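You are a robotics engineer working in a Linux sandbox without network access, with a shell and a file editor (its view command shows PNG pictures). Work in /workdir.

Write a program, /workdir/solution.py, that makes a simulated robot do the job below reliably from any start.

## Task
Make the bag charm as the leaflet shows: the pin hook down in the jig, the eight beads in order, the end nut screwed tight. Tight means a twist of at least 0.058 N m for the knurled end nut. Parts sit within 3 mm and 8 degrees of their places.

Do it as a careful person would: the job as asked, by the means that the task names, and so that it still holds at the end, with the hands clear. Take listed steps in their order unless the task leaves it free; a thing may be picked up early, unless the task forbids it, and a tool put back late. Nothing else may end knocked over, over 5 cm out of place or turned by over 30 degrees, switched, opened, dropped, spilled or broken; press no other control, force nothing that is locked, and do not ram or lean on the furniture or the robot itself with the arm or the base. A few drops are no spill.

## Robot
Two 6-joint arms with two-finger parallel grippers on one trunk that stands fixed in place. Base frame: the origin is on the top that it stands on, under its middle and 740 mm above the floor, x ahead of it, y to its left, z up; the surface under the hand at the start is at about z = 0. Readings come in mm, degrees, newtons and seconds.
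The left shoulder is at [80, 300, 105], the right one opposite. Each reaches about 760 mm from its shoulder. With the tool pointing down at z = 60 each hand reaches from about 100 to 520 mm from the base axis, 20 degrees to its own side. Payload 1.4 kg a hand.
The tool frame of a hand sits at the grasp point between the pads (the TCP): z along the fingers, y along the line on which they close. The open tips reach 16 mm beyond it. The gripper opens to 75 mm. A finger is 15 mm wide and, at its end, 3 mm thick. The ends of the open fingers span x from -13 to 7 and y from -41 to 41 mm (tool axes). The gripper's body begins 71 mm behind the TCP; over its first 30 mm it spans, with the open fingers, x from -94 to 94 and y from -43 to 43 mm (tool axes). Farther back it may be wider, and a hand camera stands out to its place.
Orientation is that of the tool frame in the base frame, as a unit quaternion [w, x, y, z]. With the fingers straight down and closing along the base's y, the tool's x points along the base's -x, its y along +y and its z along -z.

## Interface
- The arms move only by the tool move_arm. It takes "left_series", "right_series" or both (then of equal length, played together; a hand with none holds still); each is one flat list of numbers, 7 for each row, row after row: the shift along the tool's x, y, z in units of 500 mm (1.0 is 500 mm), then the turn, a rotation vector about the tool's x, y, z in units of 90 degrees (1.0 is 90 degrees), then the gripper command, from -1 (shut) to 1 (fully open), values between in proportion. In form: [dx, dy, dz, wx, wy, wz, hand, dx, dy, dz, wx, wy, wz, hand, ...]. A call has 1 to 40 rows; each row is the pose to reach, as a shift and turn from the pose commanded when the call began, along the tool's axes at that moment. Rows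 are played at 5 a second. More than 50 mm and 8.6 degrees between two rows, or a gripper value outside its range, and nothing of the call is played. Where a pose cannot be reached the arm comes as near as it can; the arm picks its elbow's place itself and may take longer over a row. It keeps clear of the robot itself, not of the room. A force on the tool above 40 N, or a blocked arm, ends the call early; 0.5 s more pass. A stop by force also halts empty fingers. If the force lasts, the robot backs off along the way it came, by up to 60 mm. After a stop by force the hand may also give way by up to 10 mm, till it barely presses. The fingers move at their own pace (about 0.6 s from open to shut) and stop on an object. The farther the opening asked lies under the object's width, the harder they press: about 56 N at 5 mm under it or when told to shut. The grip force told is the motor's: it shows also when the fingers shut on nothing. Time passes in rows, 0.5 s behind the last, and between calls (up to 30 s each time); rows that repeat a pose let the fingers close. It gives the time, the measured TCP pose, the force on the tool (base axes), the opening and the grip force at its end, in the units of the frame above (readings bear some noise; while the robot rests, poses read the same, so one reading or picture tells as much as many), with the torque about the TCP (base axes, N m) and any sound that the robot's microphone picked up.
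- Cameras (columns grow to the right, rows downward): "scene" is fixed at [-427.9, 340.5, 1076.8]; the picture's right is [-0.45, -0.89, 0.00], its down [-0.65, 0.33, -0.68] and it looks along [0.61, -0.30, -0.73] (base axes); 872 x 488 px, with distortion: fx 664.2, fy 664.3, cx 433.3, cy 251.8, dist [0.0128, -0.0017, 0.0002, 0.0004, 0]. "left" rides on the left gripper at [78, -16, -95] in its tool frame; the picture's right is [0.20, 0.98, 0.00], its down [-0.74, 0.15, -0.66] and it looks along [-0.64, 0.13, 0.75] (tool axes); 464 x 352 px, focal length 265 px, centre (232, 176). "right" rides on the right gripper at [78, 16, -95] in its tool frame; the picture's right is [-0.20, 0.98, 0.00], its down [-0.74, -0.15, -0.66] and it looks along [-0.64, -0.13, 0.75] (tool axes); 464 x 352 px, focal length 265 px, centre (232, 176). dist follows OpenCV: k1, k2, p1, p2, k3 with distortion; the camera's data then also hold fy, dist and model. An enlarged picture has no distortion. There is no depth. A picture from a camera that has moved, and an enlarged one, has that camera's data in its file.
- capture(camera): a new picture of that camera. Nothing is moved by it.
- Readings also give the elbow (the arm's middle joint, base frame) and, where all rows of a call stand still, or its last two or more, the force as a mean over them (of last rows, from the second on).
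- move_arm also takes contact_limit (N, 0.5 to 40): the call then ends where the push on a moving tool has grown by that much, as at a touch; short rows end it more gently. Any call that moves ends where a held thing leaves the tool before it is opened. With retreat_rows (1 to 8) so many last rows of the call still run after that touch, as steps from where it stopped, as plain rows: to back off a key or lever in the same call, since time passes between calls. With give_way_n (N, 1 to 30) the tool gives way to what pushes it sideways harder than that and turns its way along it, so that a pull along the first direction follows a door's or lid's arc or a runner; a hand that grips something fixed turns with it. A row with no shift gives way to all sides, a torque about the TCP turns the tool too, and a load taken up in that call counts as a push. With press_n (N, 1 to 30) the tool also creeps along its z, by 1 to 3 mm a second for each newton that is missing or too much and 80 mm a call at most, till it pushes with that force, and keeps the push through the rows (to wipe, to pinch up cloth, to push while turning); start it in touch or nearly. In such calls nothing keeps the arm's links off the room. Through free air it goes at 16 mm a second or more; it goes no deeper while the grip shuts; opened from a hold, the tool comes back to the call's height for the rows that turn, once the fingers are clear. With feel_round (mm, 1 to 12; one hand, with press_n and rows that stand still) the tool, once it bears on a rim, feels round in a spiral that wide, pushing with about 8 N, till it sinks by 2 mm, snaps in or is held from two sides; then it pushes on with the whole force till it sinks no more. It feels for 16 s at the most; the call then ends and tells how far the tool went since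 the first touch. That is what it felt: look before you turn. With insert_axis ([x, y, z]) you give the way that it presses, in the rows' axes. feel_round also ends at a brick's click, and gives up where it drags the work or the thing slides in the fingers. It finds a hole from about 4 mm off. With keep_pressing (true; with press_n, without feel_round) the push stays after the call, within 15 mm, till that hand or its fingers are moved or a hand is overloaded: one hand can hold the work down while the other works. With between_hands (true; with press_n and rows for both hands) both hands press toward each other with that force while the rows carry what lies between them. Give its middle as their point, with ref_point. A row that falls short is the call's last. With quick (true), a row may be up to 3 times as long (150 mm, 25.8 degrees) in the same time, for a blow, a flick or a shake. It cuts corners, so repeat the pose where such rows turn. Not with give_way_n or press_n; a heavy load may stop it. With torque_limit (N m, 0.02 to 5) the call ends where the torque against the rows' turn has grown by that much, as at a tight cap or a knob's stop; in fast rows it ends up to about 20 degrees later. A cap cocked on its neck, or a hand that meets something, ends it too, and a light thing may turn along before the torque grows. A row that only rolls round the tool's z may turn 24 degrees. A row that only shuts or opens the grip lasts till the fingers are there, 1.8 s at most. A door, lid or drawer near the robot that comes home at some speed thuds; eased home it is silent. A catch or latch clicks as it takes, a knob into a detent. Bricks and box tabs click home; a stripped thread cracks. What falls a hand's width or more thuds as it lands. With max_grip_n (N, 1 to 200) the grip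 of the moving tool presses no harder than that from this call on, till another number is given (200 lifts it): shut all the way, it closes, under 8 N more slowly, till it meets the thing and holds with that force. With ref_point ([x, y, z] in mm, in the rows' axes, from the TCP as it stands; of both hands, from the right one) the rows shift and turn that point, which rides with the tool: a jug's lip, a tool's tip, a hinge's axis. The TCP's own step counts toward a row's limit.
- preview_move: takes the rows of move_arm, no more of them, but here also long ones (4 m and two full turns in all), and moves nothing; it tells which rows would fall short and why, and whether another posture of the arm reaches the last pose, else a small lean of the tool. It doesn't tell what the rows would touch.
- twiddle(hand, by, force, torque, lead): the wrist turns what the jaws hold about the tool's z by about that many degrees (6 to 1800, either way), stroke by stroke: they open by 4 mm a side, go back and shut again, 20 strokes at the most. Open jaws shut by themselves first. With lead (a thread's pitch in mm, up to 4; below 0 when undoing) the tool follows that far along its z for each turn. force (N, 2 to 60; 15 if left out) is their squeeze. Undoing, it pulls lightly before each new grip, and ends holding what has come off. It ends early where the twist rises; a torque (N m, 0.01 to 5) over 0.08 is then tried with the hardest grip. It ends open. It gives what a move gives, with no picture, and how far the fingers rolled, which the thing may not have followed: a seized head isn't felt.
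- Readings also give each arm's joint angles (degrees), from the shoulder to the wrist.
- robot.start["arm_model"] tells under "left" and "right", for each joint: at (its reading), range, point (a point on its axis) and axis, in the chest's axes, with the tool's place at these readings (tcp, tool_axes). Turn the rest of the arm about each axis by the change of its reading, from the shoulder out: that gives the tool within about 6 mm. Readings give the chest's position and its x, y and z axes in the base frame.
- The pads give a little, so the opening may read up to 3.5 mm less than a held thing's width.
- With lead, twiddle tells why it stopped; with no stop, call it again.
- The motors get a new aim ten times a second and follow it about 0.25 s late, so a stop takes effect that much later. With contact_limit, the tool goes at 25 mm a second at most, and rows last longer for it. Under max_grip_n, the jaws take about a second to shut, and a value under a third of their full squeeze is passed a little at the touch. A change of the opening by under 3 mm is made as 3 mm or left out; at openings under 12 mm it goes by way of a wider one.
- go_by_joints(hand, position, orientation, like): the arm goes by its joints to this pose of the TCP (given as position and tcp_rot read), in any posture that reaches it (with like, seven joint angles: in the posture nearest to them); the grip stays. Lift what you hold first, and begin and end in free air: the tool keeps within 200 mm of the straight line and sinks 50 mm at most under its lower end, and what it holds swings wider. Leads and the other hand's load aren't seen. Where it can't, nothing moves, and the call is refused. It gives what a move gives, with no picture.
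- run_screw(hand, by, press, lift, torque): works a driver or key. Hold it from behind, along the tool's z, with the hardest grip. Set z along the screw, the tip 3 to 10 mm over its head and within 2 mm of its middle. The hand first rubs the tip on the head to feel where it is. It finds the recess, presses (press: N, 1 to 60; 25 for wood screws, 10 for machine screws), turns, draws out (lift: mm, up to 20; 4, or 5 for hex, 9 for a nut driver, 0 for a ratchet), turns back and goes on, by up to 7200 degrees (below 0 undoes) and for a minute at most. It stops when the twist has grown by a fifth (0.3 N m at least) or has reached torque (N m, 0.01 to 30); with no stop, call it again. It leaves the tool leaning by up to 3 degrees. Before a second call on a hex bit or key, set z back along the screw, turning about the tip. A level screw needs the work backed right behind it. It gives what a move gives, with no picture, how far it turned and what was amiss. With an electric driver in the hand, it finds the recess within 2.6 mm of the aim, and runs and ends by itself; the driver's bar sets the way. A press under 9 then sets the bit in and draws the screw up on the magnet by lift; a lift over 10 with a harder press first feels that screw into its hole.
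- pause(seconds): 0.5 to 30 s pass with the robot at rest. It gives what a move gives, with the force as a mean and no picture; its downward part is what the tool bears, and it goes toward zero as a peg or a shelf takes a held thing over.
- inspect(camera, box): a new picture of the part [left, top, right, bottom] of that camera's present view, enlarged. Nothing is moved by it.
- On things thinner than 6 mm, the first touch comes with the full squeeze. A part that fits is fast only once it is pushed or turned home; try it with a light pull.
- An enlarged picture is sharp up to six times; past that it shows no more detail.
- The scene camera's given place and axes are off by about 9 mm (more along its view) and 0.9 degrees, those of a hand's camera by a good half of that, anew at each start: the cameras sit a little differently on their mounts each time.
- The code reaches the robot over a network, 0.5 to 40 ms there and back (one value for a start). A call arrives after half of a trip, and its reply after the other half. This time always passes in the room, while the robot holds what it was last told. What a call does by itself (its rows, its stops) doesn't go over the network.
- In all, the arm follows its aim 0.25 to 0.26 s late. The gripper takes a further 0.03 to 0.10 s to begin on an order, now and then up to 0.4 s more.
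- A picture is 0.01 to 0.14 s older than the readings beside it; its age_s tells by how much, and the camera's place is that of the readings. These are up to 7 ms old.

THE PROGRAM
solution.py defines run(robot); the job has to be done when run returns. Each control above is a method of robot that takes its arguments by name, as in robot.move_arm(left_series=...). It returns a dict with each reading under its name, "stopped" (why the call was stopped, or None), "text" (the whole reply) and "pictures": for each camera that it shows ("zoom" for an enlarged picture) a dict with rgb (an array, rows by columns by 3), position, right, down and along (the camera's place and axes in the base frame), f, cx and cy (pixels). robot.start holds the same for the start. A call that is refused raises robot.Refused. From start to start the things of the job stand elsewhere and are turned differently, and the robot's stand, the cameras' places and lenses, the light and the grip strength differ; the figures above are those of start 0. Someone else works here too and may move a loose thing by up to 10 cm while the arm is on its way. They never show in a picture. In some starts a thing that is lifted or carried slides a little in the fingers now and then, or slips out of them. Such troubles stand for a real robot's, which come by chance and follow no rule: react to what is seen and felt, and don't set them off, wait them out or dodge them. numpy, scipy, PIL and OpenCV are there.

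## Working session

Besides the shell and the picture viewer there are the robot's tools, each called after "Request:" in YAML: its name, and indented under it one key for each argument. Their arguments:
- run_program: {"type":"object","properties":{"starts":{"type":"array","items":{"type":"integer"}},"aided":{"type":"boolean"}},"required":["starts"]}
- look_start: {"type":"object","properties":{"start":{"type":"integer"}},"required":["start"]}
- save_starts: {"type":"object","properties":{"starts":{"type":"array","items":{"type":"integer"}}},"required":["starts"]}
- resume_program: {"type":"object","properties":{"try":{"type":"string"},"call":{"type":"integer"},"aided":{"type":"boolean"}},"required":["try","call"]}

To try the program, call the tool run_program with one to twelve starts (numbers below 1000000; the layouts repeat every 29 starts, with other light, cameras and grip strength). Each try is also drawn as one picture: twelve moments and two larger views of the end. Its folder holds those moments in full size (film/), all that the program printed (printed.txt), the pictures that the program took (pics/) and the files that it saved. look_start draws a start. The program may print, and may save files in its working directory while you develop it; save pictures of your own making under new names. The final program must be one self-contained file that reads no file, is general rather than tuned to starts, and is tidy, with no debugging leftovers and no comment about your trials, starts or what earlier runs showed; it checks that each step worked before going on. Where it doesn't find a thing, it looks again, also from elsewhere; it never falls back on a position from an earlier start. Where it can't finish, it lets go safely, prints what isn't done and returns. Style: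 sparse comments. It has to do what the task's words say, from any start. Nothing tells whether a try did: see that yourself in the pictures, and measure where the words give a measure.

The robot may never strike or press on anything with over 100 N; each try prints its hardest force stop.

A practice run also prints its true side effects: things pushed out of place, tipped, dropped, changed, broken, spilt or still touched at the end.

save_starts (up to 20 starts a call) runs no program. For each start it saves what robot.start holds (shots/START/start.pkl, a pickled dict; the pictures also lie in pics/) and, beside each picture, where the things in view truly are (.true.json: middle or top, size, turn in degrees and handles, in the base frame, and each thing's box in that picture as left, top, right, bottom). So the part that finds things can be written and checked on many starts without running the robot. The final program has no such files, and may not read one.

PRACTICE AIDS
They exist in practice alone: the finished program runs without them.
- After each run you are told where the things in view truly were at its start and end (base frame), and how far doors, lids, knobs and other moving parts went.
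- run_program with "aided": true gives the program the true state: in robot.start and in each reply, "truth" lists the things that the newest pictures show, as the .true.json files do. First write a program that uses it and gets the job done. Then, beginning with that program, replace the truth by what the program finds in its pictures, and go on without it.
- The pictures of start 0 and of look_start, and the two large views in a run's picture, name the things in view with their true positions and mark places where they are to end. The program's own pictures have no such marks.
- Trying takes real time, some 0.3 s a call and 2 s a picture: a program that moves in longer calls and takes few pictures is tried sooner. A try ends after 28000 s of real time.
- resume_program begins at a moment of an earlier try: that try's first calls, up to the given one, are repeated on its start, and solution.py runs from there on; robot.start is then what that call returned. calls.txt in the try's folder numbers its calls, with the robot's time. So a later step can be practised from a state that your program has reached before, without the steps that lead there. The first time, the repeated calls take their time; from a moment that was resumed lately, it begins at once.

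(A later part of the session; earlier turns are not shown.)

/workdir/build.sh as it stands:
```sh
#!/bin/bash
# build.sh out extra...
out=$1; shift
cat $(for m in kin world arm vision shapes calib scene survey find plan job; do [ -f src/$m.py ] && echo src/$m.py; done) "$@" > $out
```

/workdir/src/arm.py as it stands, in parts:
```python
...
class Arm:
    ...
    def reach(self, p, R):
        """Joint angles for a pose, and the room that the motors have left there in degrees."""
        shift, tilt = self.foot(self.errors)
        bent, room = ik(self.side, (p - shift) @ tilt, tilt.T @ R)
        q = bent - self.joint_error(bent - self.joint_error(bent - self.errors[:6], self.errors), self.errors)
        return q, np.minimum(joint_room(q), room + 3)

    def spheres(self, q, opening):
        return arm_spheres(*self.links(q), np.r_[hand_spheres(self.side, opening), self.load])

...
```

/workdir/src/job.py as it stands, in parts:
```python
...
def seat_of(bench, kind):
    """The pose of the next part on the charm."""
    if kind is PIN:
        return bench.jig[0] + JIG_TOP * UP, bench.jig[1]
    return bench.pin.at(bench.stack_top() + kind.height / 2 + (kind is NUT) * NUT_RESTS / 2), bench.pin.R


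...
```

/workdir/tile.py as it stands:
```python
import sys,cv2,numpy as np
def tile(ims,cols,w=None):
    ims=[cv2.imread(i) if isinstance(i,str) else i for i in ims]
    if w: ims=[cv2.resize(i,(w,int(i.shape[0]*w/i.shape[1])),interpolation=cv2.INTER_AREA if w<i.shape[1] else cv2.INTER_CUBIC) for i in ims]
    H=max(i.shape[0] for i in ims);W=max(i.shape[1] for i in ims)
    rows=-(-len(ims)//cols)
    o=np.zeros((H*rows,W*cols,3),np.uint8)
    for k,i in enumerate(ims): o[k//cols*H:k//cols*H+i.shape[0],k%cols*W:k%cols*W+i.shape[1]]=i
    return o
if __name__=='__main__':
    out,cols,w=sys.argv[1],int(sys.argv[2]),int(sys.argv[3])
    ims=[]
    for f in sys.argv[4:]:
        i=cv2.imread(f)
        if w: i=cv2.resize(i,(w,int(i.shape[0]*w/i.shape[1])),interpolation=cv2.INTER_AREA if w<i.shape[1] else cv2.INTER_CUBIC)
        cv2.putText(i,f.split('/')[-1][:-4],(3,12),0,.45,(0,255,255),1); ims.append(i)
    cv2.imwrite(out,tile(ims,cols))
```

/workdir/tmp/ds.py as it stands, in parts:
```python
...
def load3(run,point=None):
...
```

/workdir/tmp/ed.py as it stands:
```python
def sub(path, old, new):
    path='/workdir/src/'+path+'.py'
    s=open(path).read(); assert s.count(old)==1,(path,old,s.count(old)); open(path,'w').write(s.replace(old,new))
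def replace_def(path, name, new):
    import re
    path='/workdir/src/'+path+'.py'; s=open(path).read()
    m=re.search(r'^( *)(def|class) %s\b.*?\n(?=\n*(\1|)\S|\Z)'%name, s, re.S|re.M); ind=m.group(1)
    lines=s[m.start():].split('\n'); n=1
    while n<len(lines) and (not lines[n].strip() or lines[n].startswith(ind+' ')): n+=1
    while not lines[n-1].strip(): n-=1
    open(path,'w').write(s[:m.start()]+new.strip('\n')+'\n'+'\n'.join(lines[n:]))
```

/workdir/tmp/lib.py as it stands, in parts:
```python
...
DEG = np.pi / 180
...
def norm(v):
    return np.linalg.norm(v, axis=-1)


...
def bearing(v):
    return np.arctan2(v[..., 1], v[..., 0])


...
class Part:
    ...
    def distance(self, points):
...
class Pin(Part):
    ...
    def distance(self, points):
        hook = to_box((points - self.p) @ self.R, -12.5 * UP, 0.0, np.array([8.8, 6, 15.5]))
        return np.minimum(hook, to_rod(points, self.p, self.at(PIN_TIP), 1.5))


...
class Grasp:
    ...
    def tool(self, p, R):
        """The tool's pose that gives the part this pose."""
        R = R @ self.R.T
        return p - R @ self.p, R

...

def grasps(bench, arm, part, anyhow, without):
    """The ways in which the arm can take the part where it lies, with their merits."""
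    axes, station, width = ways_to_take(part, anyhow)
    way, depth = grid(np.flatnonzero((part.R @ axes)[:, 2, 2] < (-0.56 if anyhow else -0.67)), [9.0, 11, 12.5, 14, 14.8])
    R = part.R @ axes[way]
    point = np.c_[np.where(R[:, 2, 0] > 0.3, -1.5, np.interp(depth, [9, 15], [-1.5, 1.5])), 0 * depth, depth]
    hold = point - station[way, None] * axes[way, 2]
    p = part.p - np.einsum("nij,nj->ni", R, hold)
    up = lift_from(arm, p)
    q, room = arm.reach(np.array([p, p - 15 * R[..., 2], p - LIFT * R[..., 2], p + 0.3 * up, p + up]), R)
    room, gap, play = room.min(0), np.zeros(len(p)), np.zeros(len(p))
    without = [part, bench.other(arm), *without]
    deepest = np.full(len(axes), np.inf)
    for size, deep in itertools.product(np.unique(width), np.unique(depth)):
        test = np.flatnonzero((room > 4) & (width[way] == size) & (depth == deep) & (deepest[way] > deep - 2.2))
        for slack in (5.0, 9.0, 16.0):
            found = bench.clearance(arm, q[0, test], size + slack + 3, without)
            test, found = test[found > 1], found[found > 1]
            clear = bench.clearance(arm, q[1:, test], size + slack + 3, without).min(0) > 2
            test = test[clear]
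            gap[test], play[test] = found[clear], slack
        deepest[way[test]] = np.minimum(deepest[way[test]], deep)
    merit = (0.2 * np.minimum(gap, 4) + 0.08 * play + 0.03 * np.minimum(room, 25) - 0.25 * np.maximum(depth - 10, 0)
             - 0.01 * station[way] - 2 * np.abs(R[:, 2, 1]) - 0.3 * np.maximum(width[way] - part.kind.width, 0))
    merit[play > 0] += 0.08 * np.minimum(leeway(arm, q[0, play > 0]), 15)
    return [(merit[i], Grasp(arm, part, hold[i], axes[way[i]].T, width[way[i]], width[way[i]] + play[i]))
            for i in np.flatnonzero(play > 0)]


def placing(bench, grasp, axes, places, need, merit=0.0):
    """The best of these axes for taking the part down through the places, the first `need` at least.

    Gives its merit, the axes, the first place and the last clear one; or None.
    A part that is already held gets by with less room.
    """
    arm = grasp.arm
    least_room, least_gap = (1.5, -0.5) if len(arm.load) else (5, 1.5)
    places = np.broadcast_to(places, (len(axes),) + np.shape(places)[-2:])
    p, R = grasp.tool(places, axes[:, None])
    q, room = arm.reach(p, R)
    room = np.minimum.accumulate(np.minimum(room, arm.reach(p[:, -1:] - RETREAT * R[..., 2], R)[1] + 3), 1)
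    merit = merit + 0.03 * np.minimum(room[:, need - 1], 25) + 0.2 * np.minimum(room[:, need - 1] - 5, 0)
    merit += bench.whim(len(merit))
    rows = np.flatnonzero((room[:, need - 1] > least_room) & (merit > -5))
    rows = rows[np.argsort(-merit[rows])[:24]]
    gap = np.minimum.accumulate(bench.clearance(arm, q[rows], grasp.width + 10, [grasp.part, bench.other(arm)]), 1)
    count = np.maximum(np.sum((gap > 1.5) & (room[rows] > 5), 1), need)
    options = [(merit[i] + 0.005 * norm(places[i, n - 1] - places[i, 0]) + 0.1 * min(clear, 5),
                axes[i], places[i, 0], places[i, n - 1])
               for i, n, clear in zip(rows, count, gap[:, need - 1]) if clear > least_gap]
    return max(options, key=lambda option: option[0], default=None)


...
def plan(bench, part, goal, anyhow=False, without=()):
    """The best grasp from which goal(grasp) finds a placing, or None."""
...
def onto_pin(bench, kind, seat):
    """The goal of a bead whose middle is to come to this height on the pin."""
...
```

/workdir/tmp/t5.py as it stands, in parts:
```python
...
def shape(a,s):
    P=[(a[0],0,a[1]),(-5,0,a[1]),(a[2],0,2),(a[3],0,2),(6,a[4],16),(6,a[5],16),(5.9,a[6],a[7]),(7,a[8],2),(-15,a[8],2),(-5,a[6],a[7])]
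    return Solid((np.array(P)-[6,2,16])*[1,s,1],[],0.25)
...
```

```bash
cd /workdir; for s in 223 224 225 226 207 211; do echo == $s; grep -E "MISHAP|TROUBLE|STRAYED|TEXT|END" runs/044_start$s/out.txt | cut -c1-220 | head -12; grep TRUTH runs/044_start$s/out.txt | tail -1; grep -E "MEAN" runs/044_start$s/out.txt | awk '{printf "%s ", $4}'; echo; done; grep -n -E "STEP|take\(|restage|pull_off" runs/044_start223/out.txt | cut -c1-200
```

```text
== 223
1524 c785 END rss 483.28 cpu 194.802775889
1524 c785 TRUTH charm [280 150  93] y88 t0 | purple [279 150 133] y87 t0 | knurled [280 150 178] y43 t0
0.02 0.02 0.05 0.06 0.10 0.08 0.06 0.09 0.02 0.05 0.04 0.04 0.03 0.02 0.03 0.05 0.05 0.05 0.03 0.09 0.13 0.15 0.18 0.17 0.18 
== 224
1327 c793 END rss 479.876 cpu 102.393471989
1327 c793 TRUTH charm [280  50  93] y88 t0 | purple [280  51 133] y-3 t0 | knurled [280  50 178] y-70 t0
0.00 0.08 0.04 0.03 0.08 0.07 0.02 0.12 0.03 0.09 0.05 0.09 0.09 0.04 0.05 0.03 0.04 0.01 0.07 0.19 0.20 0.21 
== 225
 855 c638   measure(grasp(left hp[12.6 -3.5 -6. ] axis[-0.53  0.01 -0.85] open31) [284.34  48.03 184.05] 30 (,([284.34  48.03 180.05],arr))) TROUBLE the held nut part was not seen from two sides
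 855 c638  align(grasp(left hp[-0.2  0.2 11.8] axis[-0.5   0.   -0.87] open31) [284.34  48.03 199.55] arr [284.34  48.03 184.05] 30 (,([284.34  48.03 180.05],arr))) TROUBLE the held nut part was not seen from two sides
 855 c638 MISHAP start_nut the held nut part was not seen from two sides
1685 c927 END rss 492.592 cpu 161.634784376
1685 c927 TRUTH charm [280  50  93] y92 t0 | purple [280  50 133] y179 t0 | knurled [280  50 178] y-72 t0
0.05 0.04 0.07 0.11 0.05 0.11 0.04 0.00 0.02 0.05 0.10 0.03 0.05 0.03 0.02 0.02 0.02 0.04 0.01 0.05 0.16 0.17 0.15 
== 226
1404 c776 END rss 494.012 cpu 111.019422864
1404 c776 TRUTH charm [280 -50  93] y89 t0 | purple [279 -49 133] y86 t0 | knurled [280 -50 178] y-94 t0
0.02 0.10 0.08 0.09 0.03 0.03 0.04 -0.01 0.07 0.05 0.07 0.02 0.04 0.03 0.05 0.03 0.03 0.05 0.10 0.14 0.13 0.12 0.14 0.14 0.15 0.17 0.20 
== 207
 323 c215    STRAYED left 18.1 mm 2.9 deg rows 7 [ -43.68   33.8    98.77   33.07   39.54 -109.95] [ -44.31   35.37   99.03   31.38   36.59 -110.06]
 328 c217    STRAYED right 11.4 mm 3.1 deg rows 8 [  3.64  11.05 131.04  43.6  -37.19  83.67] [  3.73  10.81 130.8   45.12 -40.16  82.7 ]
 334 c218    STRAYED right 11.5 mm 3.5 deg rows 18 [  3.69  10.85 131.02  44.23 -36.68  83.36] [  3.73  10.81 130.8   45.12 -40.16  82.7 ]
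 335 c219    STRAYED right 12.4 mm 3.5 deg rows 2 [  3.75  10.8  131.    44.26 -36.69  83.45] [  3.73  10.59 130.65  45.5  -40.15  82.7 ]
 343 c220    STRAYED right 12.1 mm 3.8 deg rows 18 [  3.7   10.62 130.88  44.83 -36.42  83.4 ] [  3.73  10.59 130.65  45.5  -40.15  82.7 ]
 344 c221    STRAYED right 13.2 mm 3.8 deg rows 2 [  3.67  10.77 130.63  45.14 -36.41  83.31] [  3.73  10.37 130.49  45.87 -40.15  82.7 ]
 351 c222    STRAYED right 12.6 mm 3.7 deg rows 18 [  3.57  10.35 130.91  45.01 -36.5   83.46] [  3.73  10.37 130.49  45.87 -40.15  82.7 ]
 353 c223    STRAYED right 13.4 mm 3.6 deg rows 2 [  3.44  10.41 130.68  45.38 -36.56  83.27] [  3.72  10.15 130.33  46.25 -40.15  82.7 ]
 359 c224    STRAYED right 13.5 mm 4.1 deg rows 18 [  3.57  10.51 130.26  45.91 -36.12  83.19] [  3.72  10.15 130.33  46.25 -40.15  82.7 ]
 361 c225    STRAYED right 14.0 mm 4.1 deg rows 2 [  3.61  10.41 130.09  46.1  -36.07  83.18] [  3.72   9.94 130.17  46.62 -40.15  82.7 ]
 363 c226    TEXT move_arm stopped in row 3 (right hand): the held thing left the tool; the commanded pose is now the measured one
 368 c231    STRAYED left 21.0 mm 4.4 deg rows 3 [ -43.95   32.05   96.93   34.71   40.61 -110.76] [ -44.27   33.2    97.24   35.36   36.6  -110.01]
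1671 c894 TRUTH charm [280 150  93] y-92 t0 | purple [280 150 133] y-90 t0 | knurled [280 150 178] y136 t0
0.02 0.03 0.08 0.08 0.04 0.08 0.06 0.06 0.03 0.07 0.04 0.05 0.02 0.03 0.04 0.03 0.03 0.04 0.09 0.14 0.19 0.20 
== 211
 301 c203    STRAYED right 11.0 mm 3.6 deg rows 3 [ 20.06 -50.26 155.73  29.02 -49.59 -33.82] [ 20.35 -50.29 155.91  31.19 -47.04 -33.25]
 302 c204    STRAYED right 15.2 mm 4.7 deg rows 2 [ 20.3  -50.75 155.91  28.94 -49.12 -32.75] [ 20.83 -50.87 156.32  31.98 -46.29 -31.91]
 302 c205    STRAYED right 19.7 mm 5.7 deg rows 2 [ 20.6  -50.89 156.04  28.65 -48.83 -32.25] [ 21.08 -50.97 156.58  32.77 -45.98 -31.59]
 304 c206  align(grasp(right hp[29.   0.1 27.7] axis[-0.87  0.   -0.5 ] open19) [ 179.63 -100.17   66.54] arr [ 179.63 -100.17   51.54] 36 (,([ 179.63 -100.17   33.54],arr))) TROUBLE the arm is blocked
 304 c206 MISHAP stand_pin the arm is blocked
 469 c257   stance(1.80) TROUBLE no clear way for the arm
 469 c257  straighten() TROUBLE no clear way for the arm
 469 c257 MISHAP stand_pin no clear way for the arm
 527 c263   park(right) TROUBLE no clear way for the arm
 527 c263  recover() TROUBLE no clear way for the arm
 527 c263 MISHAP traced no clear way for the arm
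2272 c1006 END rss 503.716 cpu 423.911571416
2272 c1006 TRUTH charm [ 180 -100   93] y89 t0 | purple [ 180 -101  133] y87 t0 | knurled [ 180 -100  178] y44 t0
0.07 0.07 0.06 0.06 0.04 0.04 0.03 -0.02 0.02 0.07 0.06 0.07 0.06 0.01 0.03 0.03 0.01 0.01 0.03 0.09 0.14 0.18 0.17 0.19 0.19 0.20 0.13 0.18 
1:   0 c0 STEP take_stock
12: 151 c129 STEP stand_pin
23: 197 c147  take(grasp(right hp[29.7  0.  27. ] axis[-0.87  0.   -0.5 ] open19)) -> None
53: 344 c181 STEP thread gold
62: 361 c197  take(grasp(left hp[ 1.4  0.  14.8] axis[-0.5   0.   -0.87] open34)) -> None
88: 386 c221 STEP thread teal
97: 445 c235  take(grasp(left hp[-0.5  0.  11. ] axis[-0.57  0.   -0.82] open33)) -> None
126: 478 c264 STEP thread white
134: 503 c278  take(grasp(left hp[-0.5  0.  11. ] axis[-0.57  0.   -0.82] open36)) -> None
159: 528 c300 STEP thread orange
169: 557 c316  take(grasp(left hp[-0.5  0.  11. ] axis[-0.57  0.   -0.82] open41)) -> None
194: 590 c341 STEP thread white
202: 606 c355  take(grasp(left hp[-0.5  0.  11. ] axis[-0.57  0.   -0.82] open36)) -> None
223: 628 c373 STEP thread purple
231: 640 c388  take(grasp(left hp[-0.5  0.  11. ] axis[0.5  0.   0.87] open33)) -> None
286: 702 c455 STEP thread teal
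294: 718 c468  take(grasp(left hp[-0.5  0.  11. ] axis[-0.57  0.   -0.82] open33)) -> None
319: 741 c488 STEP thread gold
327: 756 c501  take(grasp(left hp[ 1.4  0.  14.8] axis[-0.42  0.   -0.91] open34)) -> None
353: 790 c522 STEP start_nut
361: 807 c536  take(grasp(left hp[ 0.2  0.  12.5] axis[-0.42  0.   -0.91] open31)) -> None
397: 884 c586 STEP screw
```

```bash
cd /workdir; cat tmp/show.py; cat tmp/seg.sh; sed -n 88,126p runs/044_start223/out.txt | cut -c1-200; sed -n 286,296p runs/044_start223/out.txt | cut -c1-200; ls runs/044_start223 runs/044_start223/film
```

```text
import sys,pickle,glob,cv2,numpy as np
def render(e,w=340):
    im=cv2.imdecode(e['png'],1)[...,::-1].copy(); k=w/im.shape[1]
    im=cv2.resize(im,None,fx=k,fy=k,interpolation=cv2.INTER_AREA); s=''
    for uv,score,_ in e['marks'].values():
        for u in (uv*k).astype(int): im[max(u[1],0):u[1]+1,max(u[0],0):u[0]+1]=(0,255,0)
        s+=' %.2f'%score
    cv2.putText(im,'%d %s %s%s'%(e['n'],e['side'][0],e['tag'][:10],s[:22]),(2,12),0,.42,(0,255,255),1)
    out=np.zeros((int(w*352/464),w,3),np.uint8); h=min(len(out),len(im)); out[:h,:im.shape[1]]=im[:h,:w]; return out
def montage(ims,cols):
    while len(ims)%cols: ims.append(ims[0]*0)
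    return np.vstack([np.hstack(ims[i:i+cols]) for i in range(0,len(ims),cols)])
if __name__=='__main__':
    ims=[];w=340
    for a in sys.argv[1:]:
        if a[0]=='w': w=int(a[1:])
        elif '_' in a: L=pickle.load(open(glob.glob('/workdir/runs/'+a.replace('_','_start'))[0]+'/log.pkl','rb'))['log']
        elif a[0].isalpha(): ims+=[render(e,w) for e in L if e['tag']==a]
        elif '-' in a: i,j=map(int,a.split('-')); ims+=[render(e,w) for e in L[i:j+1]]
        else: ims.append(render(L[int(a)],w))
    cv2.imwrite('/workdir/tmp/o.png',montage(ims,min(len(ims),1380//w)))
#!/bin/bash
# seg.sh run start c0 c1 [width]
awk -v a=$3 -v b=$4 '$2 ~ /^c/ {c=substr($2,2)+0; if (c>=a && c<=b) print}' /workdir/runs/$1_start$2/out.txt | grep -v "spot_held\|stops so far: [0-9]*, the hardest at [0-9]* N$" | sed -e 's/  */ /g; s/\[ /[/g; s/ \]/]/g' | cut -c1-${5:-200}
 386 c221 STEP thread teal
 389 c223  examine(teal@[ 116.8 -124.    10.1] z[0. 0. 1.]) -> True
 392 c223  plan(teal@[ 118.3 -124.1   10. ] z[-0. -0.  1.]) -> grasp(left hp[-0.5  0.  11. ] axis[-0.57  0.   -0.82] open33)
 397 c224   park(right [-1.23  0.51  1.43  1.06  0.63  1.41]) -> None
 439 c227   refit(teal@[ 118.3 -124.1   10. ] z[-0. -0.  1.] (v134)) -> None
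 441 c230       go left [ 126.8 -118.1   31. ] err [-0.7 -0.7 -0.6] F [2.2, -5.7, 0.1] open 33.3
 441 c231   refit(teal@[ 113.  -124.7   10. ] z[0. 0. 1.] (v134,v135)) -> None
 442 c232       go left [ 122.  -119.8   20.6] err [ 0.6  0.1 -0. ] F [0.8, -3.4, 0.3] open 33.3
 443 c233       shut left 25 -> 15.9
 445 c235  take(grasp(left hp[-0.5  0.  11. ] axis[-0.57  0.   -0.82] open33)) -> None
 449 c236  carry(grasp(left hp[-1.   0.1 10.3] axis[-0.57 -0.   -0.82] open33)) -> (arr,[279.23 152.92  98.52])
 452 c239       go left [273.3 156.2 209.9] err [ 0.4 -0.1  0.4] F [-0.4, -0.3, -0.5] open 15.7
 453 c240    spot_held(v136 grasp(left hp[-1.   0.1 10.3] axis[-0.57 -0.   -0.82] open33) (([279.64 152.79 202.49],arr)) True) -> fit([282.2 152.1 201.3] z[-0.    0.01  1.  ] s0.69 e60 sh0.92)
 459 c242    spot_held(v137 grasp(left hp[-1.   0.1 10.3] axis[-0.57 -0.   -0.82] open33) (([282.24 152.1  201.3 ],arr),([279.64 152.79 202.49],arr)) False) -> fit([281.3 153.1 202.1] z[0.01 0.   1.  
 459 c242   measure(grasp(left hp[-1.   0.1 10.3] axis[-0.57 -0.   -0.82] open33) [279.24 152.92 184.02] 30 (,([279.24 152.92 180.02],arr))) -> ([281.54 152.36 201.49],arr)
 462 c245       go left [271.4 156.5 210.9] err [-1.2  0.5 -0.7] F [1.0, -0.4, 1.3] open 15.7
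 463 c246    spot_held(v138 grasp(left hp[-2.   0.7 12.2] axis[-0.57  0.   -0.82] open33) (([278.03 153.42 201.33],arr)) True) -> fit([278.6 153.5 201.3] z[ 0. -0.  1.] s0.66 e55 sh0.92)
 463 c247    spot_held(v139 grasp(left hp[-2.   0.7 12.2] axis[-0.57  0.   -0.82] open33) (([278.64 153.48 201.3 ],arr),([278.03 153.42 201.33],arr)) False) -> fit([277.8 154.1 201.5] z[ 0.01 -0.01  1
 463 c247   measure(grasp(left hp[-2.   0.7 12.2] axis[-0.57  0.   -0.82] open33) [279.24 152.92 184.02] 30 (,([279.24 152.92 180.02],arr))) -> ([277.9  153.74 201.49],arr)
 466 c250       go left [271.5 156.2 210.8] err [0.  0.2 0.3] F [1.4, -0.9, 2.4] open 15.7
 466 c251    spot_held(v140 grasp(left hp[-1.8  0.9 11.9] axis[-0.57  0.01 -0.82] open33) (([279.32 153.21 202.3 ],arr)) True) -> fit([280.3 153.4 202.3] z[-0.01 -0.01  1.  ] s0.68 e59 sh0.92)
 467 c252    spot_held(v141 grasp(left hp[-1.8  0.9 11.9] axis[-0.57  0.01 -0.82] open33) (([280.26 153.42 202.28],arr),([279.32 153.21 202.3 ],arr)) False) -> fit([279.4 154.3 202.3] z[ 0.   -0.01  1
 467 c252   measure(grasp(left hp[-1.8  0.9 11.9] axis[-0.57  0.01 -0.82] open33) [279.24 152.92 184.02] 30 (,([279.24 152.92 180.02],arr))) -> ([279.62 153.62 202.42],arr)
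 467 c252  align(grasp(left hp[-1.   0.1 10.3] axis[-0.57 -0.   -0.82] open33) [279.24 152.92 202.02] arr [279.24 152.92 184.02] 30 (,([279.24 152.92 180.02],arr))) -> arr
 468 c253       go left [271.2 155.8 203.7] err [-0.1  0.3 -0.2] F [1.1, -0.5, 0.7] open 15.7
 468 c254    spot_held(v142 grasp(left hp[-2.   1.4 11.9] axis[-0.57  0.   -0.82] open33) (([279.08 153.28 194.79],arr)) True) -> fit([279.6 152.1 194.9] z[ 0.   -0.01  1.  ] s0.71 e65 sh0.93)
 469 c255    spot_held(v143 grasp(left hp[-2.   1.4 11.9] axis[-0.57  0.   -0.82] open33) (([279.55 152.12 194.92],arr),([279.08 153.28 194.79],arr)) False) -> fit([278.3 153.3 194.6] z[ 0.02 -0.    1
 469 c255   measure(grasp(left hp[-2.   1.4 11.9] axis[-0.57  0.   -0.82] open33) [279.24 152.92 184.02] 30 (,([279.24 152.92 180.02],arr))) -> ([278.56 152.47 195.15],arr)
 469 c255  align(grasp(left hp[-2.   1.4 11.9] axis[-0.57  0.   -0.82] open33) [279.24 152.92 195.02] arr [279.24 152.92 184.02] 30 (,([279.24 152.92 180.02],arr))) -> arr
 470 c256       go left [271.8 156.6 192.3] err [0.2 0.1 0.1] F [1.5, -1.4, 2.6] open 15.7
 472 c257       go left [271.8 156.6 170.3] err [0.5 0.5 0.1] F [1.1, -1.2, 1.4] open 15.7
 472 c257  lower(grasp(left hp[-2.1  0.5 11.5] axis[-0.57  0.   -0.82] open33) ([279.24 152.92 184.02],[279.24 152.92 162.02]) arr) -> True
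 473 c258   spot_held(v144 grasp(left hp[-2.1  0.5 11.5] axis[-0.57  0.   -0.82] open33) (([279.77 153.46 162.08],arr))) -> fit([280.2 153.  161.2] z[-0. -0.  1.] s0.61 e49 sh0.93)
 473 c258  beside_pin(grasp(left hp[-2.1  0.5 11.5] axis[-0.57  0.   -0.82] open33)) -> False
 476 c259       go left [271.7 156.6 106.8] err [-0.7 -1.  -0.7] F [0.7, -0.4, 1.9] open 15.7
 477 c263  confirm(teal@[279.2 152.9  55.5] z[0. 0. 1.]) -> fit([279.8 153.1  56.1] z[ 0. -0.  1.] s0.61 e52 sh1.00)
 478 c264 TRUTH charm [280 150  93] y90 t0
 478 c264 checkpoint thread3
 478 c264 STEP thread white
 702 c455 STEP thread teal
 704 c457  examine(teal@[295.1 289.   19.9] z[0. 0. 1.]) -> True
 706 c457  plan(teal@[294.7 288.4  20. ] z[-0.  0.  1.]) -> grasp(left hp[-0.5  0.  11. ] axis[-0.57  0.   -0.82] open33)
 710 c459   refit(teal@[294.7 288.4  20. ] z[-0.  0.  1.] (v205)) -> None
 712 c461       go left [281.  298.8  41. ] err [ 0.4  0.5 -0.4] F [-1.2, -1.4, 0.0] open 32.2
 712 c462   refit(teal@[293.2 289.6  20. ] z[0. 0. 1.] (v205,v206)) -> None
 714 c465       go left [288.3 294.   28.6] err [ 0.4 -0.3  0.2] F [-0.2, 1.0, -1.0] open 32.2
 715 c466       shut left 25 -> 16.8
 718 c468  take(grasp(left hp[-0.5  0.  11. ] axis[-0.57  0.   -0.82] open33)) -> None
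 721 c469  carry(grasp(left hp[-0.6 -0.1 11. ] axis[-0.57 -0.   -0.82] open33)) -> (arr,[279.23 152.92 152.52])
 723 c471       go left [273.4 156.4 210.8] err [-0.5 -0.1  0.1] F [1.0, -0.8, 1.1] open 16.5
runs/044_start223:
calls.txt
film
film.png
log.pkl
out.txt
pics
printed.txt
solution.py

runs/044_start223/film:
00_0s.png
01_38s.png
02_94s.png
03_149s.png
04_237s.png
05_337s.png
06_447s.png
07_583s.png
08_699s.png
09_820s.png
10_963s.png
11_1011s.png
```

View /workdir/runs/044_start223/film.png

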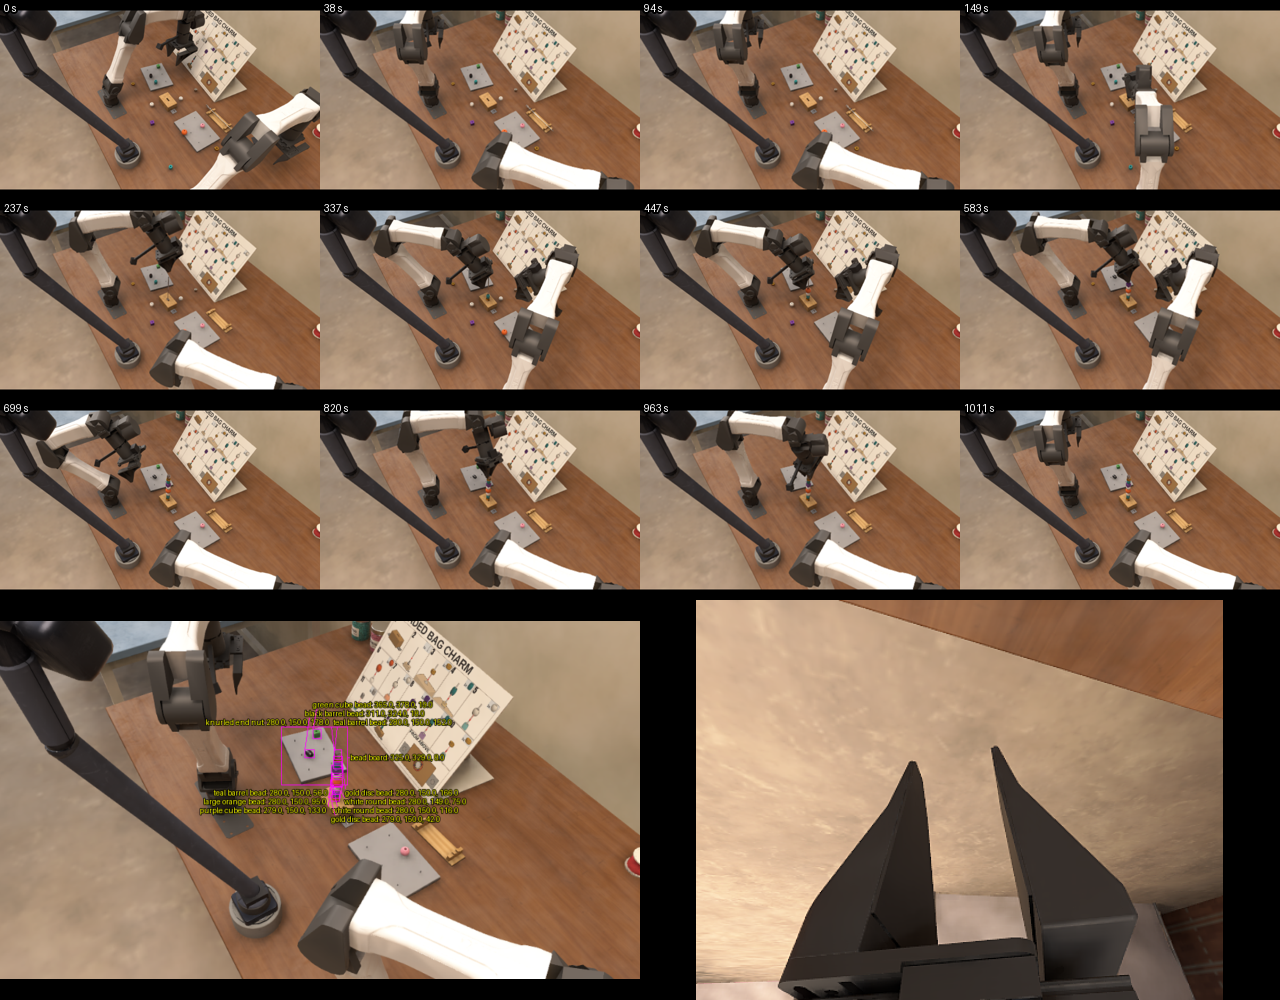

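```bash
cd /workdir; python - <<'E'
import cv2,glob,numpy as np
fs=sorted(glob.glob('runs/044_start223/film/*.png'))
ims=[]
for f in fs:
    im=cv2.imread(f); h,w=im.shape[:2]; c=im[int(h*.22):int(h*.52),int(w*.40):int(w*.58)]
    c=cv2.resize(c,(330,310),interpolation=cv2.INTER_CUBIC); cv2.putText(c,f.split('/')[-1],(2,14),0,.5,(0,255,255),1); ims.append(c)
cv2.imwrite('tmp/o.png',np.vstack([np.hstack(ims[i:i+4]) for i in (0,4,8)]))
E
cp tmp/o.png tmp/o2.png; python tmp/show.py 044_223 203-208; sed -n 455,470p runs/044_start223/calls.txt | cut -c1-150
```

```text
455 553.4 s capture
456 556.8 s move_arm
457 556.8 s inspect
458 563.2 s move_arm
459 563.2 s inspect
460 564.9 s move_arm
461 565.8 s move_arm
462 565.9 s inspect
463 567.0 s move_arm
464 568.0 s move_arm
465 568.9 s move_arm
466 570.6 s move_arm
467 570.6 s preview_move
468 572.3 s move_arm
469 575.0 s move_arm
470 576.1 s move_arm
```

View /workdir/tmp/o2.png

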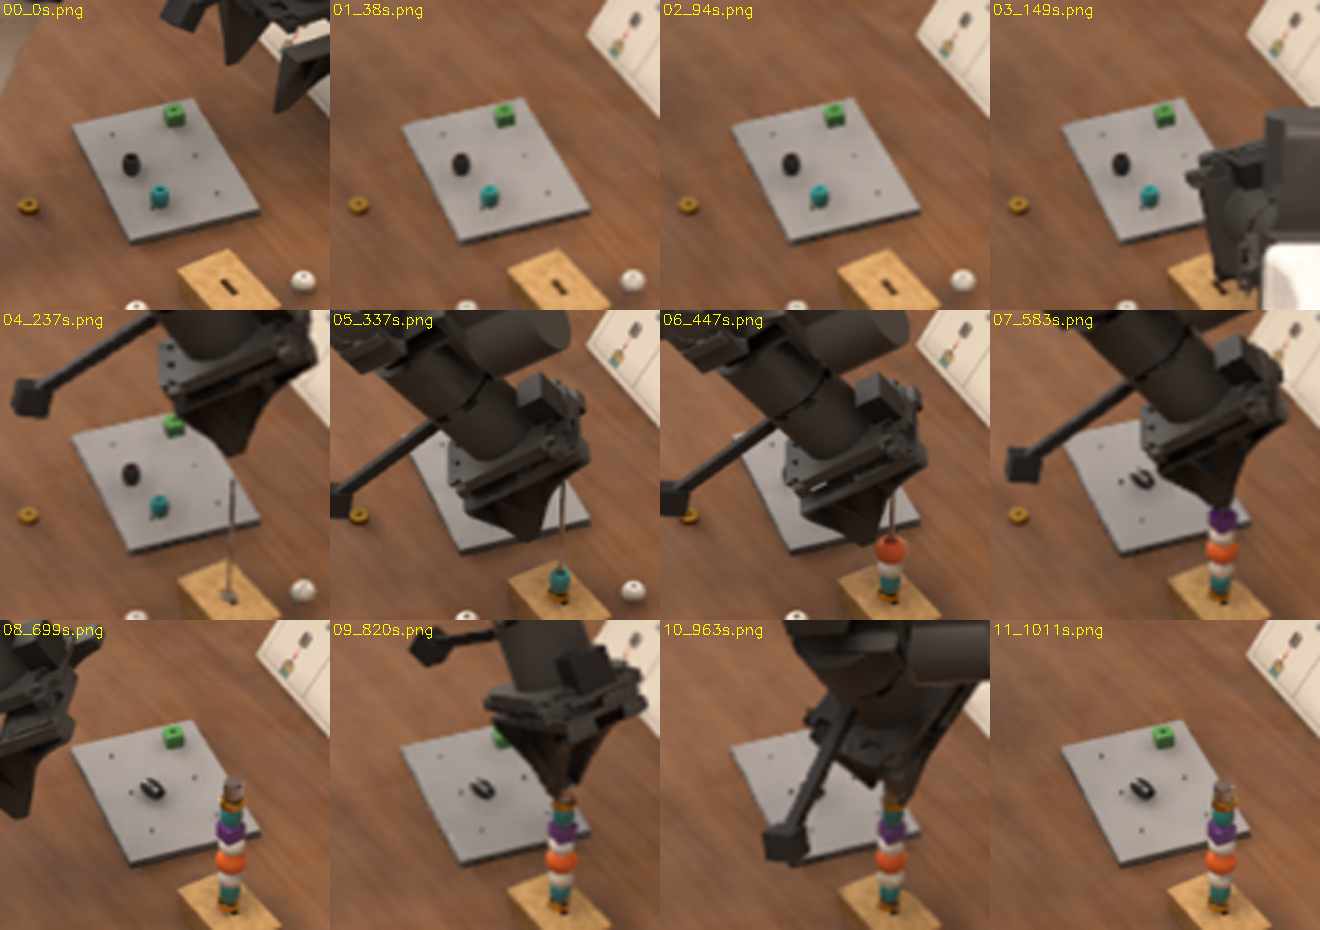

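View /workdir/tmp/o.png

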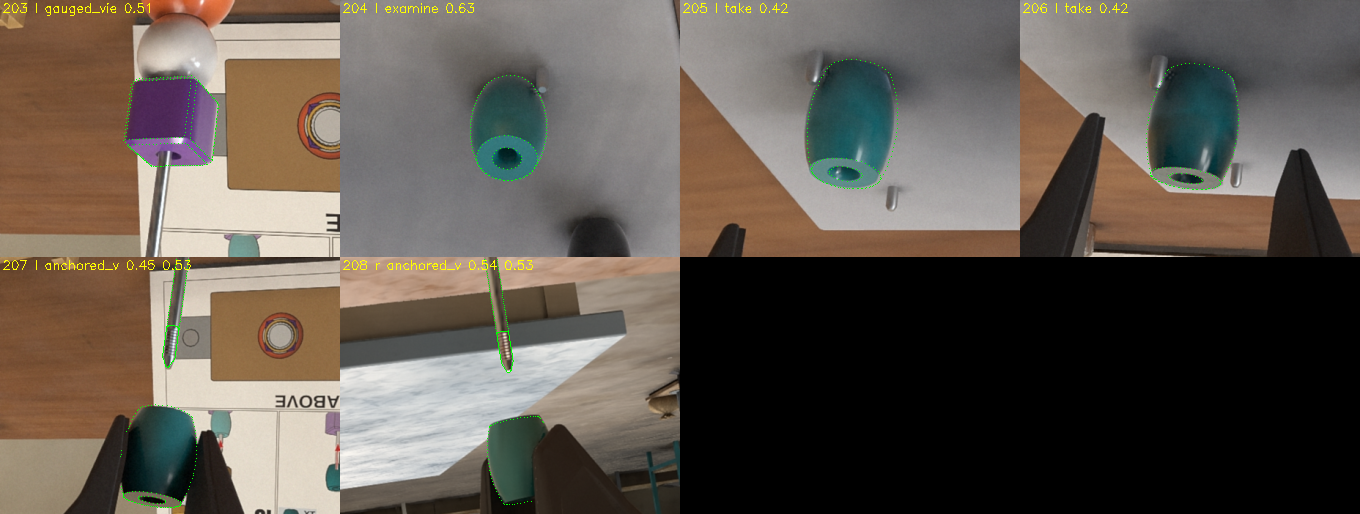

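```bash
cd /workdir; export OMP_NUM_THREADS=1 OPENBLAS_NUM_THREADS=1; ./build.sh tmp/lib.py; cat tmp/ds.py | head -60; grep -n "BOARD_" src/*.py | grep -v "exp\|job\|plan" | head; cat tmp/t52.py
```

```text
import sys,pickle,json,time,types,glob;sys.path.insert(0,'/workdir');sys.path.insert(0,'/workdir/tmp')
from tile import tile
from lib import *
import lib
np.set_printoptions(precision=2,suppress=True,linewidth=200)
RUNS={int(r.split('start')[1]):r for r in glob.glob('/workdir/runs/00[78]_start*')}
NAME={'gold':'gold','teal':'teal','white':'white','large':'orange','purple':'purple','knurled':'nut','pink':'pink','green':'green','black':'black'}
def things(s):
    T=[]
    for c in ('scene','left','right'):
        for t in json.load(open(f'/workdir/shots/{s%29}/pics/000_{c}.true.json'))['things']:
            if not any(u['name']==t['name'] and u['centre']==t['centre'] for u in T): T.append(t)
    return T
def truth(s):
    T=things(s)
    return [(NAME[t['name'].split()[0]],np.array(t['centre']),t['tilt'],t['yaw']) for t in T if t['name'].split()[0] in NAME]
def load(s):
    D=pickle.load(open(RUNS[s]+'/log.pkl','rb'))
    b=Bench(types.SimpleNamespace(start=D['start'])); cams={c.side:c for c in b.cameras}; V=[]
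    for e in D['log']:
        if e['tag']=='survey': b.note_table(cams[e['side']],cv2.imdecode(e['png'],1))
    for e in D['log']:
        v=View.__new__(View); v.camera=cams[e['side']]; v.table=np.median(b.tables[e['side']],0); v.rgb=cv2.imdecode(e['png'],1); v.f=e['f']; v.centre=e['centre']; v.size=np.array(v.rgb.shape[1::-1]); v.joints=e['joints']; v.fields={}
        v.hands=[]
        for arm,(c,r) in zip(b.arms.values(),e['arms']):
            op=e.get('opening',75); H=hand_spheres(arm.side,op)[:,:3]; C=c[:len(H)]
            R=Rotation.align_vectors(C-C.mean(0),H-H.mean(0))[0].as_matrix(); p=C.mean(0)-R@H.mean(0)
            v.hands.append((arm,v.joints if arm is v.camera else ik(arm.side,p,R)[0],op))
        v.update(); v.e=e; v.tag=e['tag']; V.append(v)
    b.leaflet,_=find_leaflet([V[0]]); b.leaflet_doubt=30
    return b,V
def draw(v,shape,pose,im=None,col=(0,255,0),k=1):
    if im is None: im=cv2.resize(v.rgb[...,::-1],None,fx=k,fy=k,interpolation=cv2.INTER_CUBIC)
    for u in seen_edges(v,shape,pose)[1]*k: im[int(u[1]):int(u[1])+1+(k>1),int(u[0]):int(u[0])+1+(k>1)]=col
    return im
def crop(im,uv,r,w=200):
    return cv2.resize(cv2.getRectSubPix(im,(int(2*r),int(2*r)),(float(uv[0]),float(uv[1]))),(w,w),interpolation=cv2.INTER_CUBIC)
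def rough(s):
    b,V=load(s)
    b.tips=[t for t in [fingertip(v,v.e['s']) for v in V if v.tag=='finger' and v.e['s']] if t]
    blobs=[(v,k,uv) for v in V if v.tag in('tile','survey') for k,uv,_ in colour_blobs(v,b.hidden(v))]
    beads=calibrate_roughly(b.cameras,blobs,b.tips)
    for v in V: v.update()
    return b,V,beads
def fine(b,V,beads,use_truth=None,dist=False):
    S=[]
    for v in V:
        if v.tag not in('blob','tile'): continue
        for k,m in beads:
            p=m.state[:3]
            if not v.inside(v.project(p),14*v.f/v.depth(p)): continue
            poses=[(p,spin(2,a*DEG)) for a in (np.arange(0,90,10) if k.name in('purple','green') else [0])]
            f=search(v,k.shape,poses,6,[20,20,20,.01,.01,1] if v.tag=='blob' else [5,5,5,.01,.01,1],count=2)
            if f is None or f.score<.35: continue
            s=Sighting(v,m,v.project(f.p),.5,distance=norm(f.p-v.eye) if dist and v.tag=='blob' else None); s.view=v; s.fit=f; s.kind=k; S.append(s)
    for k,m in beads: m.level=rest_level(k,m.state[2]-2); m.doubt=.5
    adjust(b.cameras,S,b.tips)
    for v in V: v.update()
    return S
def cal(s):
src/calib.py:89:    return kind.height / 2 + BOARD_TOP * (z > kind.height / 2 + BOARD_TOP / 2)
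src/find.py:29:    options = {level: p + ray * (level - lowest(kind, (p, R))) / ray[2] for level in (0, REST_TOP, BOARD_TOP, JIG_TOP)}
src/find.py:158:    return fresh[:12] + [place for place in fresh[12:] if bench.ground(place) == BOARD_TOP or kind is NUT][:30]
src/scene.py:47:BOARD_BOXES = [(0, 0, 85, 60, 10)] + [(x, y, 1.5, 1.5, 16) for x in (-55, 0, 55) for y in (-30, 30)]
src/scene.py:173:        found = [(board, BOARD_BOXES) for board in self.boards] + [(self.jig, JIG_BOXES), (self.rest, REST_BOXES)]
src/shapes.py:170:BOARD_TOP, JIG_TOP, REST_TOP = 10.0, 33.5, 6.0
src/shapes.py:171:BOARD_HALF, JIG_HALF, REST_HALF = np.array([[85.0, 60.0], [40.0, 25.0], [65.0, 20.0]])
src/shapes.py:172:BOARD = block(*BOARD_HALF, BOARD_TOP, 5.0)
src/survey.py:114:    bench.boards = [fit.pose for fit in best(low.rectangles(grey, BOARD_HALF, 3), BOARD)[:2]]
from ds import *
b,V=load3('040_182')
part=[p for p in b.parts if p.kind is NUT][0]
for keep in (1,0):
  if not keep: b.parts=[p for p in b.parts if p.kind is NUT or p.kind.name in('pink','green','black')]
  for d in (0,12,24,40):
    b.daring=d
    for arm in b.arms.values():
        G=sorted(grasps(b,arm,part,True,()),key=lambda o:-o[0]); print(keep,d,arm.side,len(G))
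        for m,g in G[:3] if arm.side=='left' else []:
            p,R=g.tool(*part.pose); q=arm.reach(p,R)[0]
            print('    %.2f'%m,(q/DEG).round(0),R[:,2],g.p,g.opening,'lee',leeway(arm,q).round(0),'btw',between_arms(arm.side,q,b.other(arm).joints).round(0))
```

```bash
cd /workdir/tmp; export OMP_NUM_THREADS=1 OPENBLAS_NUM_THREADS=1; cat > t54.py <<'E'
from ds import *
b,V=load3('044_223','thread7')
part=[p for p in b.parts if p.kind.name=='teal' and not p.placed][0]
print([(p.kind.name,p.p.round(0)) for p in b.parts if not p.placed], [ (c.round(1),bearing(R[:,0])/DEG) for c,R in b.boards])
part.p=np.array([293.2,289.6,20.]); 
pin=b.pin; seat=seat_of(b,part.kind)[0]
g=plan(b,part,onto_pin(b,part.kind,(seat-pin.p)[2]+1)); arm=g.arm
p,R=g.tool(*part.pose); print(p,R[:,2],R[:,1],g.opening)
q=arm.reach(p,R)[0]
for op in (g.opening,26,22,18,16):
    c,r=arm.spheres(q,op); d=b.distance(c[:-3],[part])-r[:-3]; i=d.argmin()
    black=np.array([297,337,20.]); db=norm(c-black)-r-10
    print(op,d.min().round(1),c[i].round(1),'black',db.min().round(1))
bd=min(b.boards,key=lambda x:norm(x[0]-part.p))
print([ (bd[0]+bd[1]@[x,y,0]).round(1) for x in (-55,0,55) for y in (-30,30)])
E
python t54.py
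```

```text
[('teal', array([295., 289.,  20.])), ('pink', array([334., -37.,  19.])), ('green', array([365., 383.,  19.])), ('black', array([296., 340.,  20.])), ('gold', array([198., 350.,   5.])), ('nut', array([439., 151.,   8.]))] [(array([324.6, 333.8,  -0. ]), np.float64(78.85666577615306)), (array([303.7, -37.3,  -0. ]), np.float64(90.13698640629383))]
[288.05 293.92  28.72] [ 0.44 -0.37 -0.82] [0.64 0.77 0.  ] 33.0
33.0 2.8 [280.  277.1  14.4] black 12.6
26 2.7 [280.  281.2  17.9] black 14.7
22 1.0 [281.3 282.8  17.9] black 16.0
18 -0.4 [284.8 282.8  14.4] black 17.4
16 -1.3 [285.4 283.6  14.4] black 18.1
[array([343.4, 274. ,  -0. ]), array([284.5, 285.6,  -0. ]), array([354., 328.,  -0.]), array([295.2, 339.6,  -0. ]), array([364.7, 381.9,  -0. ]), array([305.8, 393.5,  -0. ])]
```

```bash
cd /workdir; export OMP_NUM_THREADS=1 OPENBLAS_NUM_THREADS=1; cp tmp/lib.py tmp/lib_old.py; PYTHONPATH=tmp python - <<'E'
from ed import *
sub('plan','for slack in (5.0, 9.0, 16.0):','for slack in (-3.0, 5.0, 9.0, 16.0):')
E
./build.sh tmp/lib.py; cd tmp; cat > t55.py <<'E'
from ds import *
import lib_old
src=open('lib_old.py').read(); i=src.index('def grasps('); j=src.index('def placing(')
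ns=dict(vars(lib)); exec(src[i:j],ns); old=ns['grasps']
for run in sys.argv[1:]:
    b,V=load3(run,'take_stock0'); out=[]
    for part in b.parts+[b.pin]:
        if part is None or part.kind.name in('pink','green','black'): continue
        a=sum(len(old(b,arm,part,False,())) for arm in b.arms.values()); c=sum(len(grasps(b,arm,part,False,())) for arm in b.arms.values())
        if a!=c: out.append('%s %d->%d'%(part.kind.name,a,c))
    print(run,out,flush=True)
E
(python t55.py 043_203 043_206 043_213 043_216 043_217 043_221 > a.txt &  python t55.py 044_223 044_224 044_225 044_226 044_207 044_211 > b.txt; wait); cat a.txt b.txt; cd ..; tmp/seg.sh 044 225 600 660 230
```

```text
043_203 ['teal 1043->1039', 'purple 78->77', 'gold 783->776']
043_206 ['orange 1026->1024', 'white 97->96', 'gold 283->281', 'nut 888->887']
043_213 ['teal 807->805', 'gold 573->426', 'gold 662->660']
043_216 ['teal 598->594', 'white 624->620', 'gold 390->389', 'gold 718->716']
043_217 ['white 699->696', 'gold 656->655']
043_221 ['teal 850->848', 'orange 1072->1071', 'white 612->610', 'white 1220->1219', 'gold 851->846', 'nut 978->977']
044_223 ['teal 688->613', 'white 738->734', 'gold 657->656', 'gold 329->326']
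044_224 ['teal 698->696', 'teal 624->622', 'orange 766->765', 'white 756->755', 'white 1108->1107', 'gold 643->641', 'gold 874->870']
044_225 ['teal 585->582', 'teal 635->632', 'white 580->578', 'white 970->969', 'gold 648->647']
044_226 ['teal 1112->1110', 'white 727->724', 'gold 733->728']
044_207 ['teal 653->650', 'teal 730->721', 'white 808->805', 'gold 852->850', 'gold 139->125', 'nut 1170->1168']
044_211 ['teal 867->862']
 756 c600 TRUTH charm [280 50 93] y90 t0 | purple [280 49 133] y-178 t0
 756 c600 checkpoint thread9
 756 c600 STEP start_nut
 759 c602 examine(nut@[416.1 -5.2 7.6] z[-0. 0. 1.]) -> True
 762 c602 plan(nut@[416.6 -4.1 7.6] z[-0. 0. 1.]) -> grasp(left hp[0.2 0. 12.5] axis[-0.5 0. -0.87] open31)
 766 c603 park(right [-0.7 0.35 1.71 0.57 0.01 0.06]) -> None
 771 c606 refit(nut@[416.6 -4.1 7.6] z[-0. 0. 1.] (v286)) -> None
 774 c609 go left [406.9 2.9 31.5] err [-0.6 1.1 -1.1] F [2.4, -2.9, -0.7] open 30.7
 774 c610 refit(nut@[416.5 -6.6 7.6] z[-0. 0. 1.] (v286,v287)) -> None
 777 c613 go left [410.5 -1. 20.2] err [0.1 -0.1 -0.6] F [1.5, -1.4, 0.3] open 30.7
 778 c614 shut left 25 -> 14.5
 781 c616 take(grasp(left hp[0.2 0. 12.5] axis[-0.5 0. -0.87] open31)) -> None
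 785 c617 carry(grasp(left hp[-0.2 0.2 11.8] axis[-0.5 0. -0.87] open31)) -> (arr,[284.34 48.03 180.25])
 788 c620 go left [278.2 47.9 209.7] err [2. 0.7 0.6] F [-0.1, -1.1, -0.6] open 14.2
 795 c623 measure(grasp(left hp[-0.2 0.2 11.8] axis[-0.5 0. -0.87] open31) [284.34 48.03 184.05] 30 (,([284.34 48.03 180.05],arr))) -> ([266.29 45.08 209.22],arr)
 799 c626 go left [298.2 51.4 201.1] err [0.2 0.7 0.4] F [0.3, -1.7, 0.8] open 14.2
 855 c638 measure(grasp(left hp[12.6 -3.5 -6.] axis[-0.53 0.01 -0.85] open31) [284.34 48.03 184.05] 30 (,([284.34 48.03 180.05],arr))) TROUBLE the held nut part was not seen from two sides
 855 c638 align(grasp(left hp[-0.2 0.2 11.8] axis[-0.5 0. -0.87] open31) [284.34 48.03 199.55] arr [284.34 48.03 184.05] 30 (,([284.34 48.03 180.05],arr))) TROUBLE the held nut part was not seen from two sides
 855 c638 MISHAP start_nut the held nut part was not seen from two sides
 855 c638 STEP traced
 856 c639 handy_way(left [162.61 18.09 0.] nut@[414.8 -5.3 9.3] z[-0. 0. 1.]) -> ([0.34 -0.94 -0.],1.00)
 856 c639 handy_way(right [158.35 67.05 0.] nut@[414.8 -5.3 9.3] z[-0. 0. 1.]) -> ([0.26 0.97 -0.],1.00)
 861 c640 carry(grasp(left hp[12.6 -3.5 -6.] axis[-0.53 0.01 -0.85] open31)) -> (arr,[162.61 18.09 13.94])
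 864 c642 go left [169.5 5.7 16.2] err [1.4 -2.7 1.2] F [-1.4, 1.1, 8.3] open 14.2
 867 c645 put_down(grasp(left hp[12.6 -3.5 -6.] axis[-0.53 0.01 -0.85] open31)) -> None
 867 c645 let_go() -> None
 870 c646 park(left) -> None
 871 c647 park(right) -> None
 875 c651 stance(1.80) -> ([284.67 47.48 33.15],arr)
 876 c653 square_up(purple@[284.3 48. 133.1] z[0. -0. 1.]) -> None
 876 c653 straighten() -> None
 876 c653 recover() -> None
 877 c654 TRUTH charm [280 50 93] y90 t0 | purple [280 49 133] y-178 t0
 877 c654 checkpoint traced9
 877 c654 STEP start_nut
 883 c658 examine(nut@[162.6 18.1 13.9] z[-0. 0.06 1.]) -> False
```

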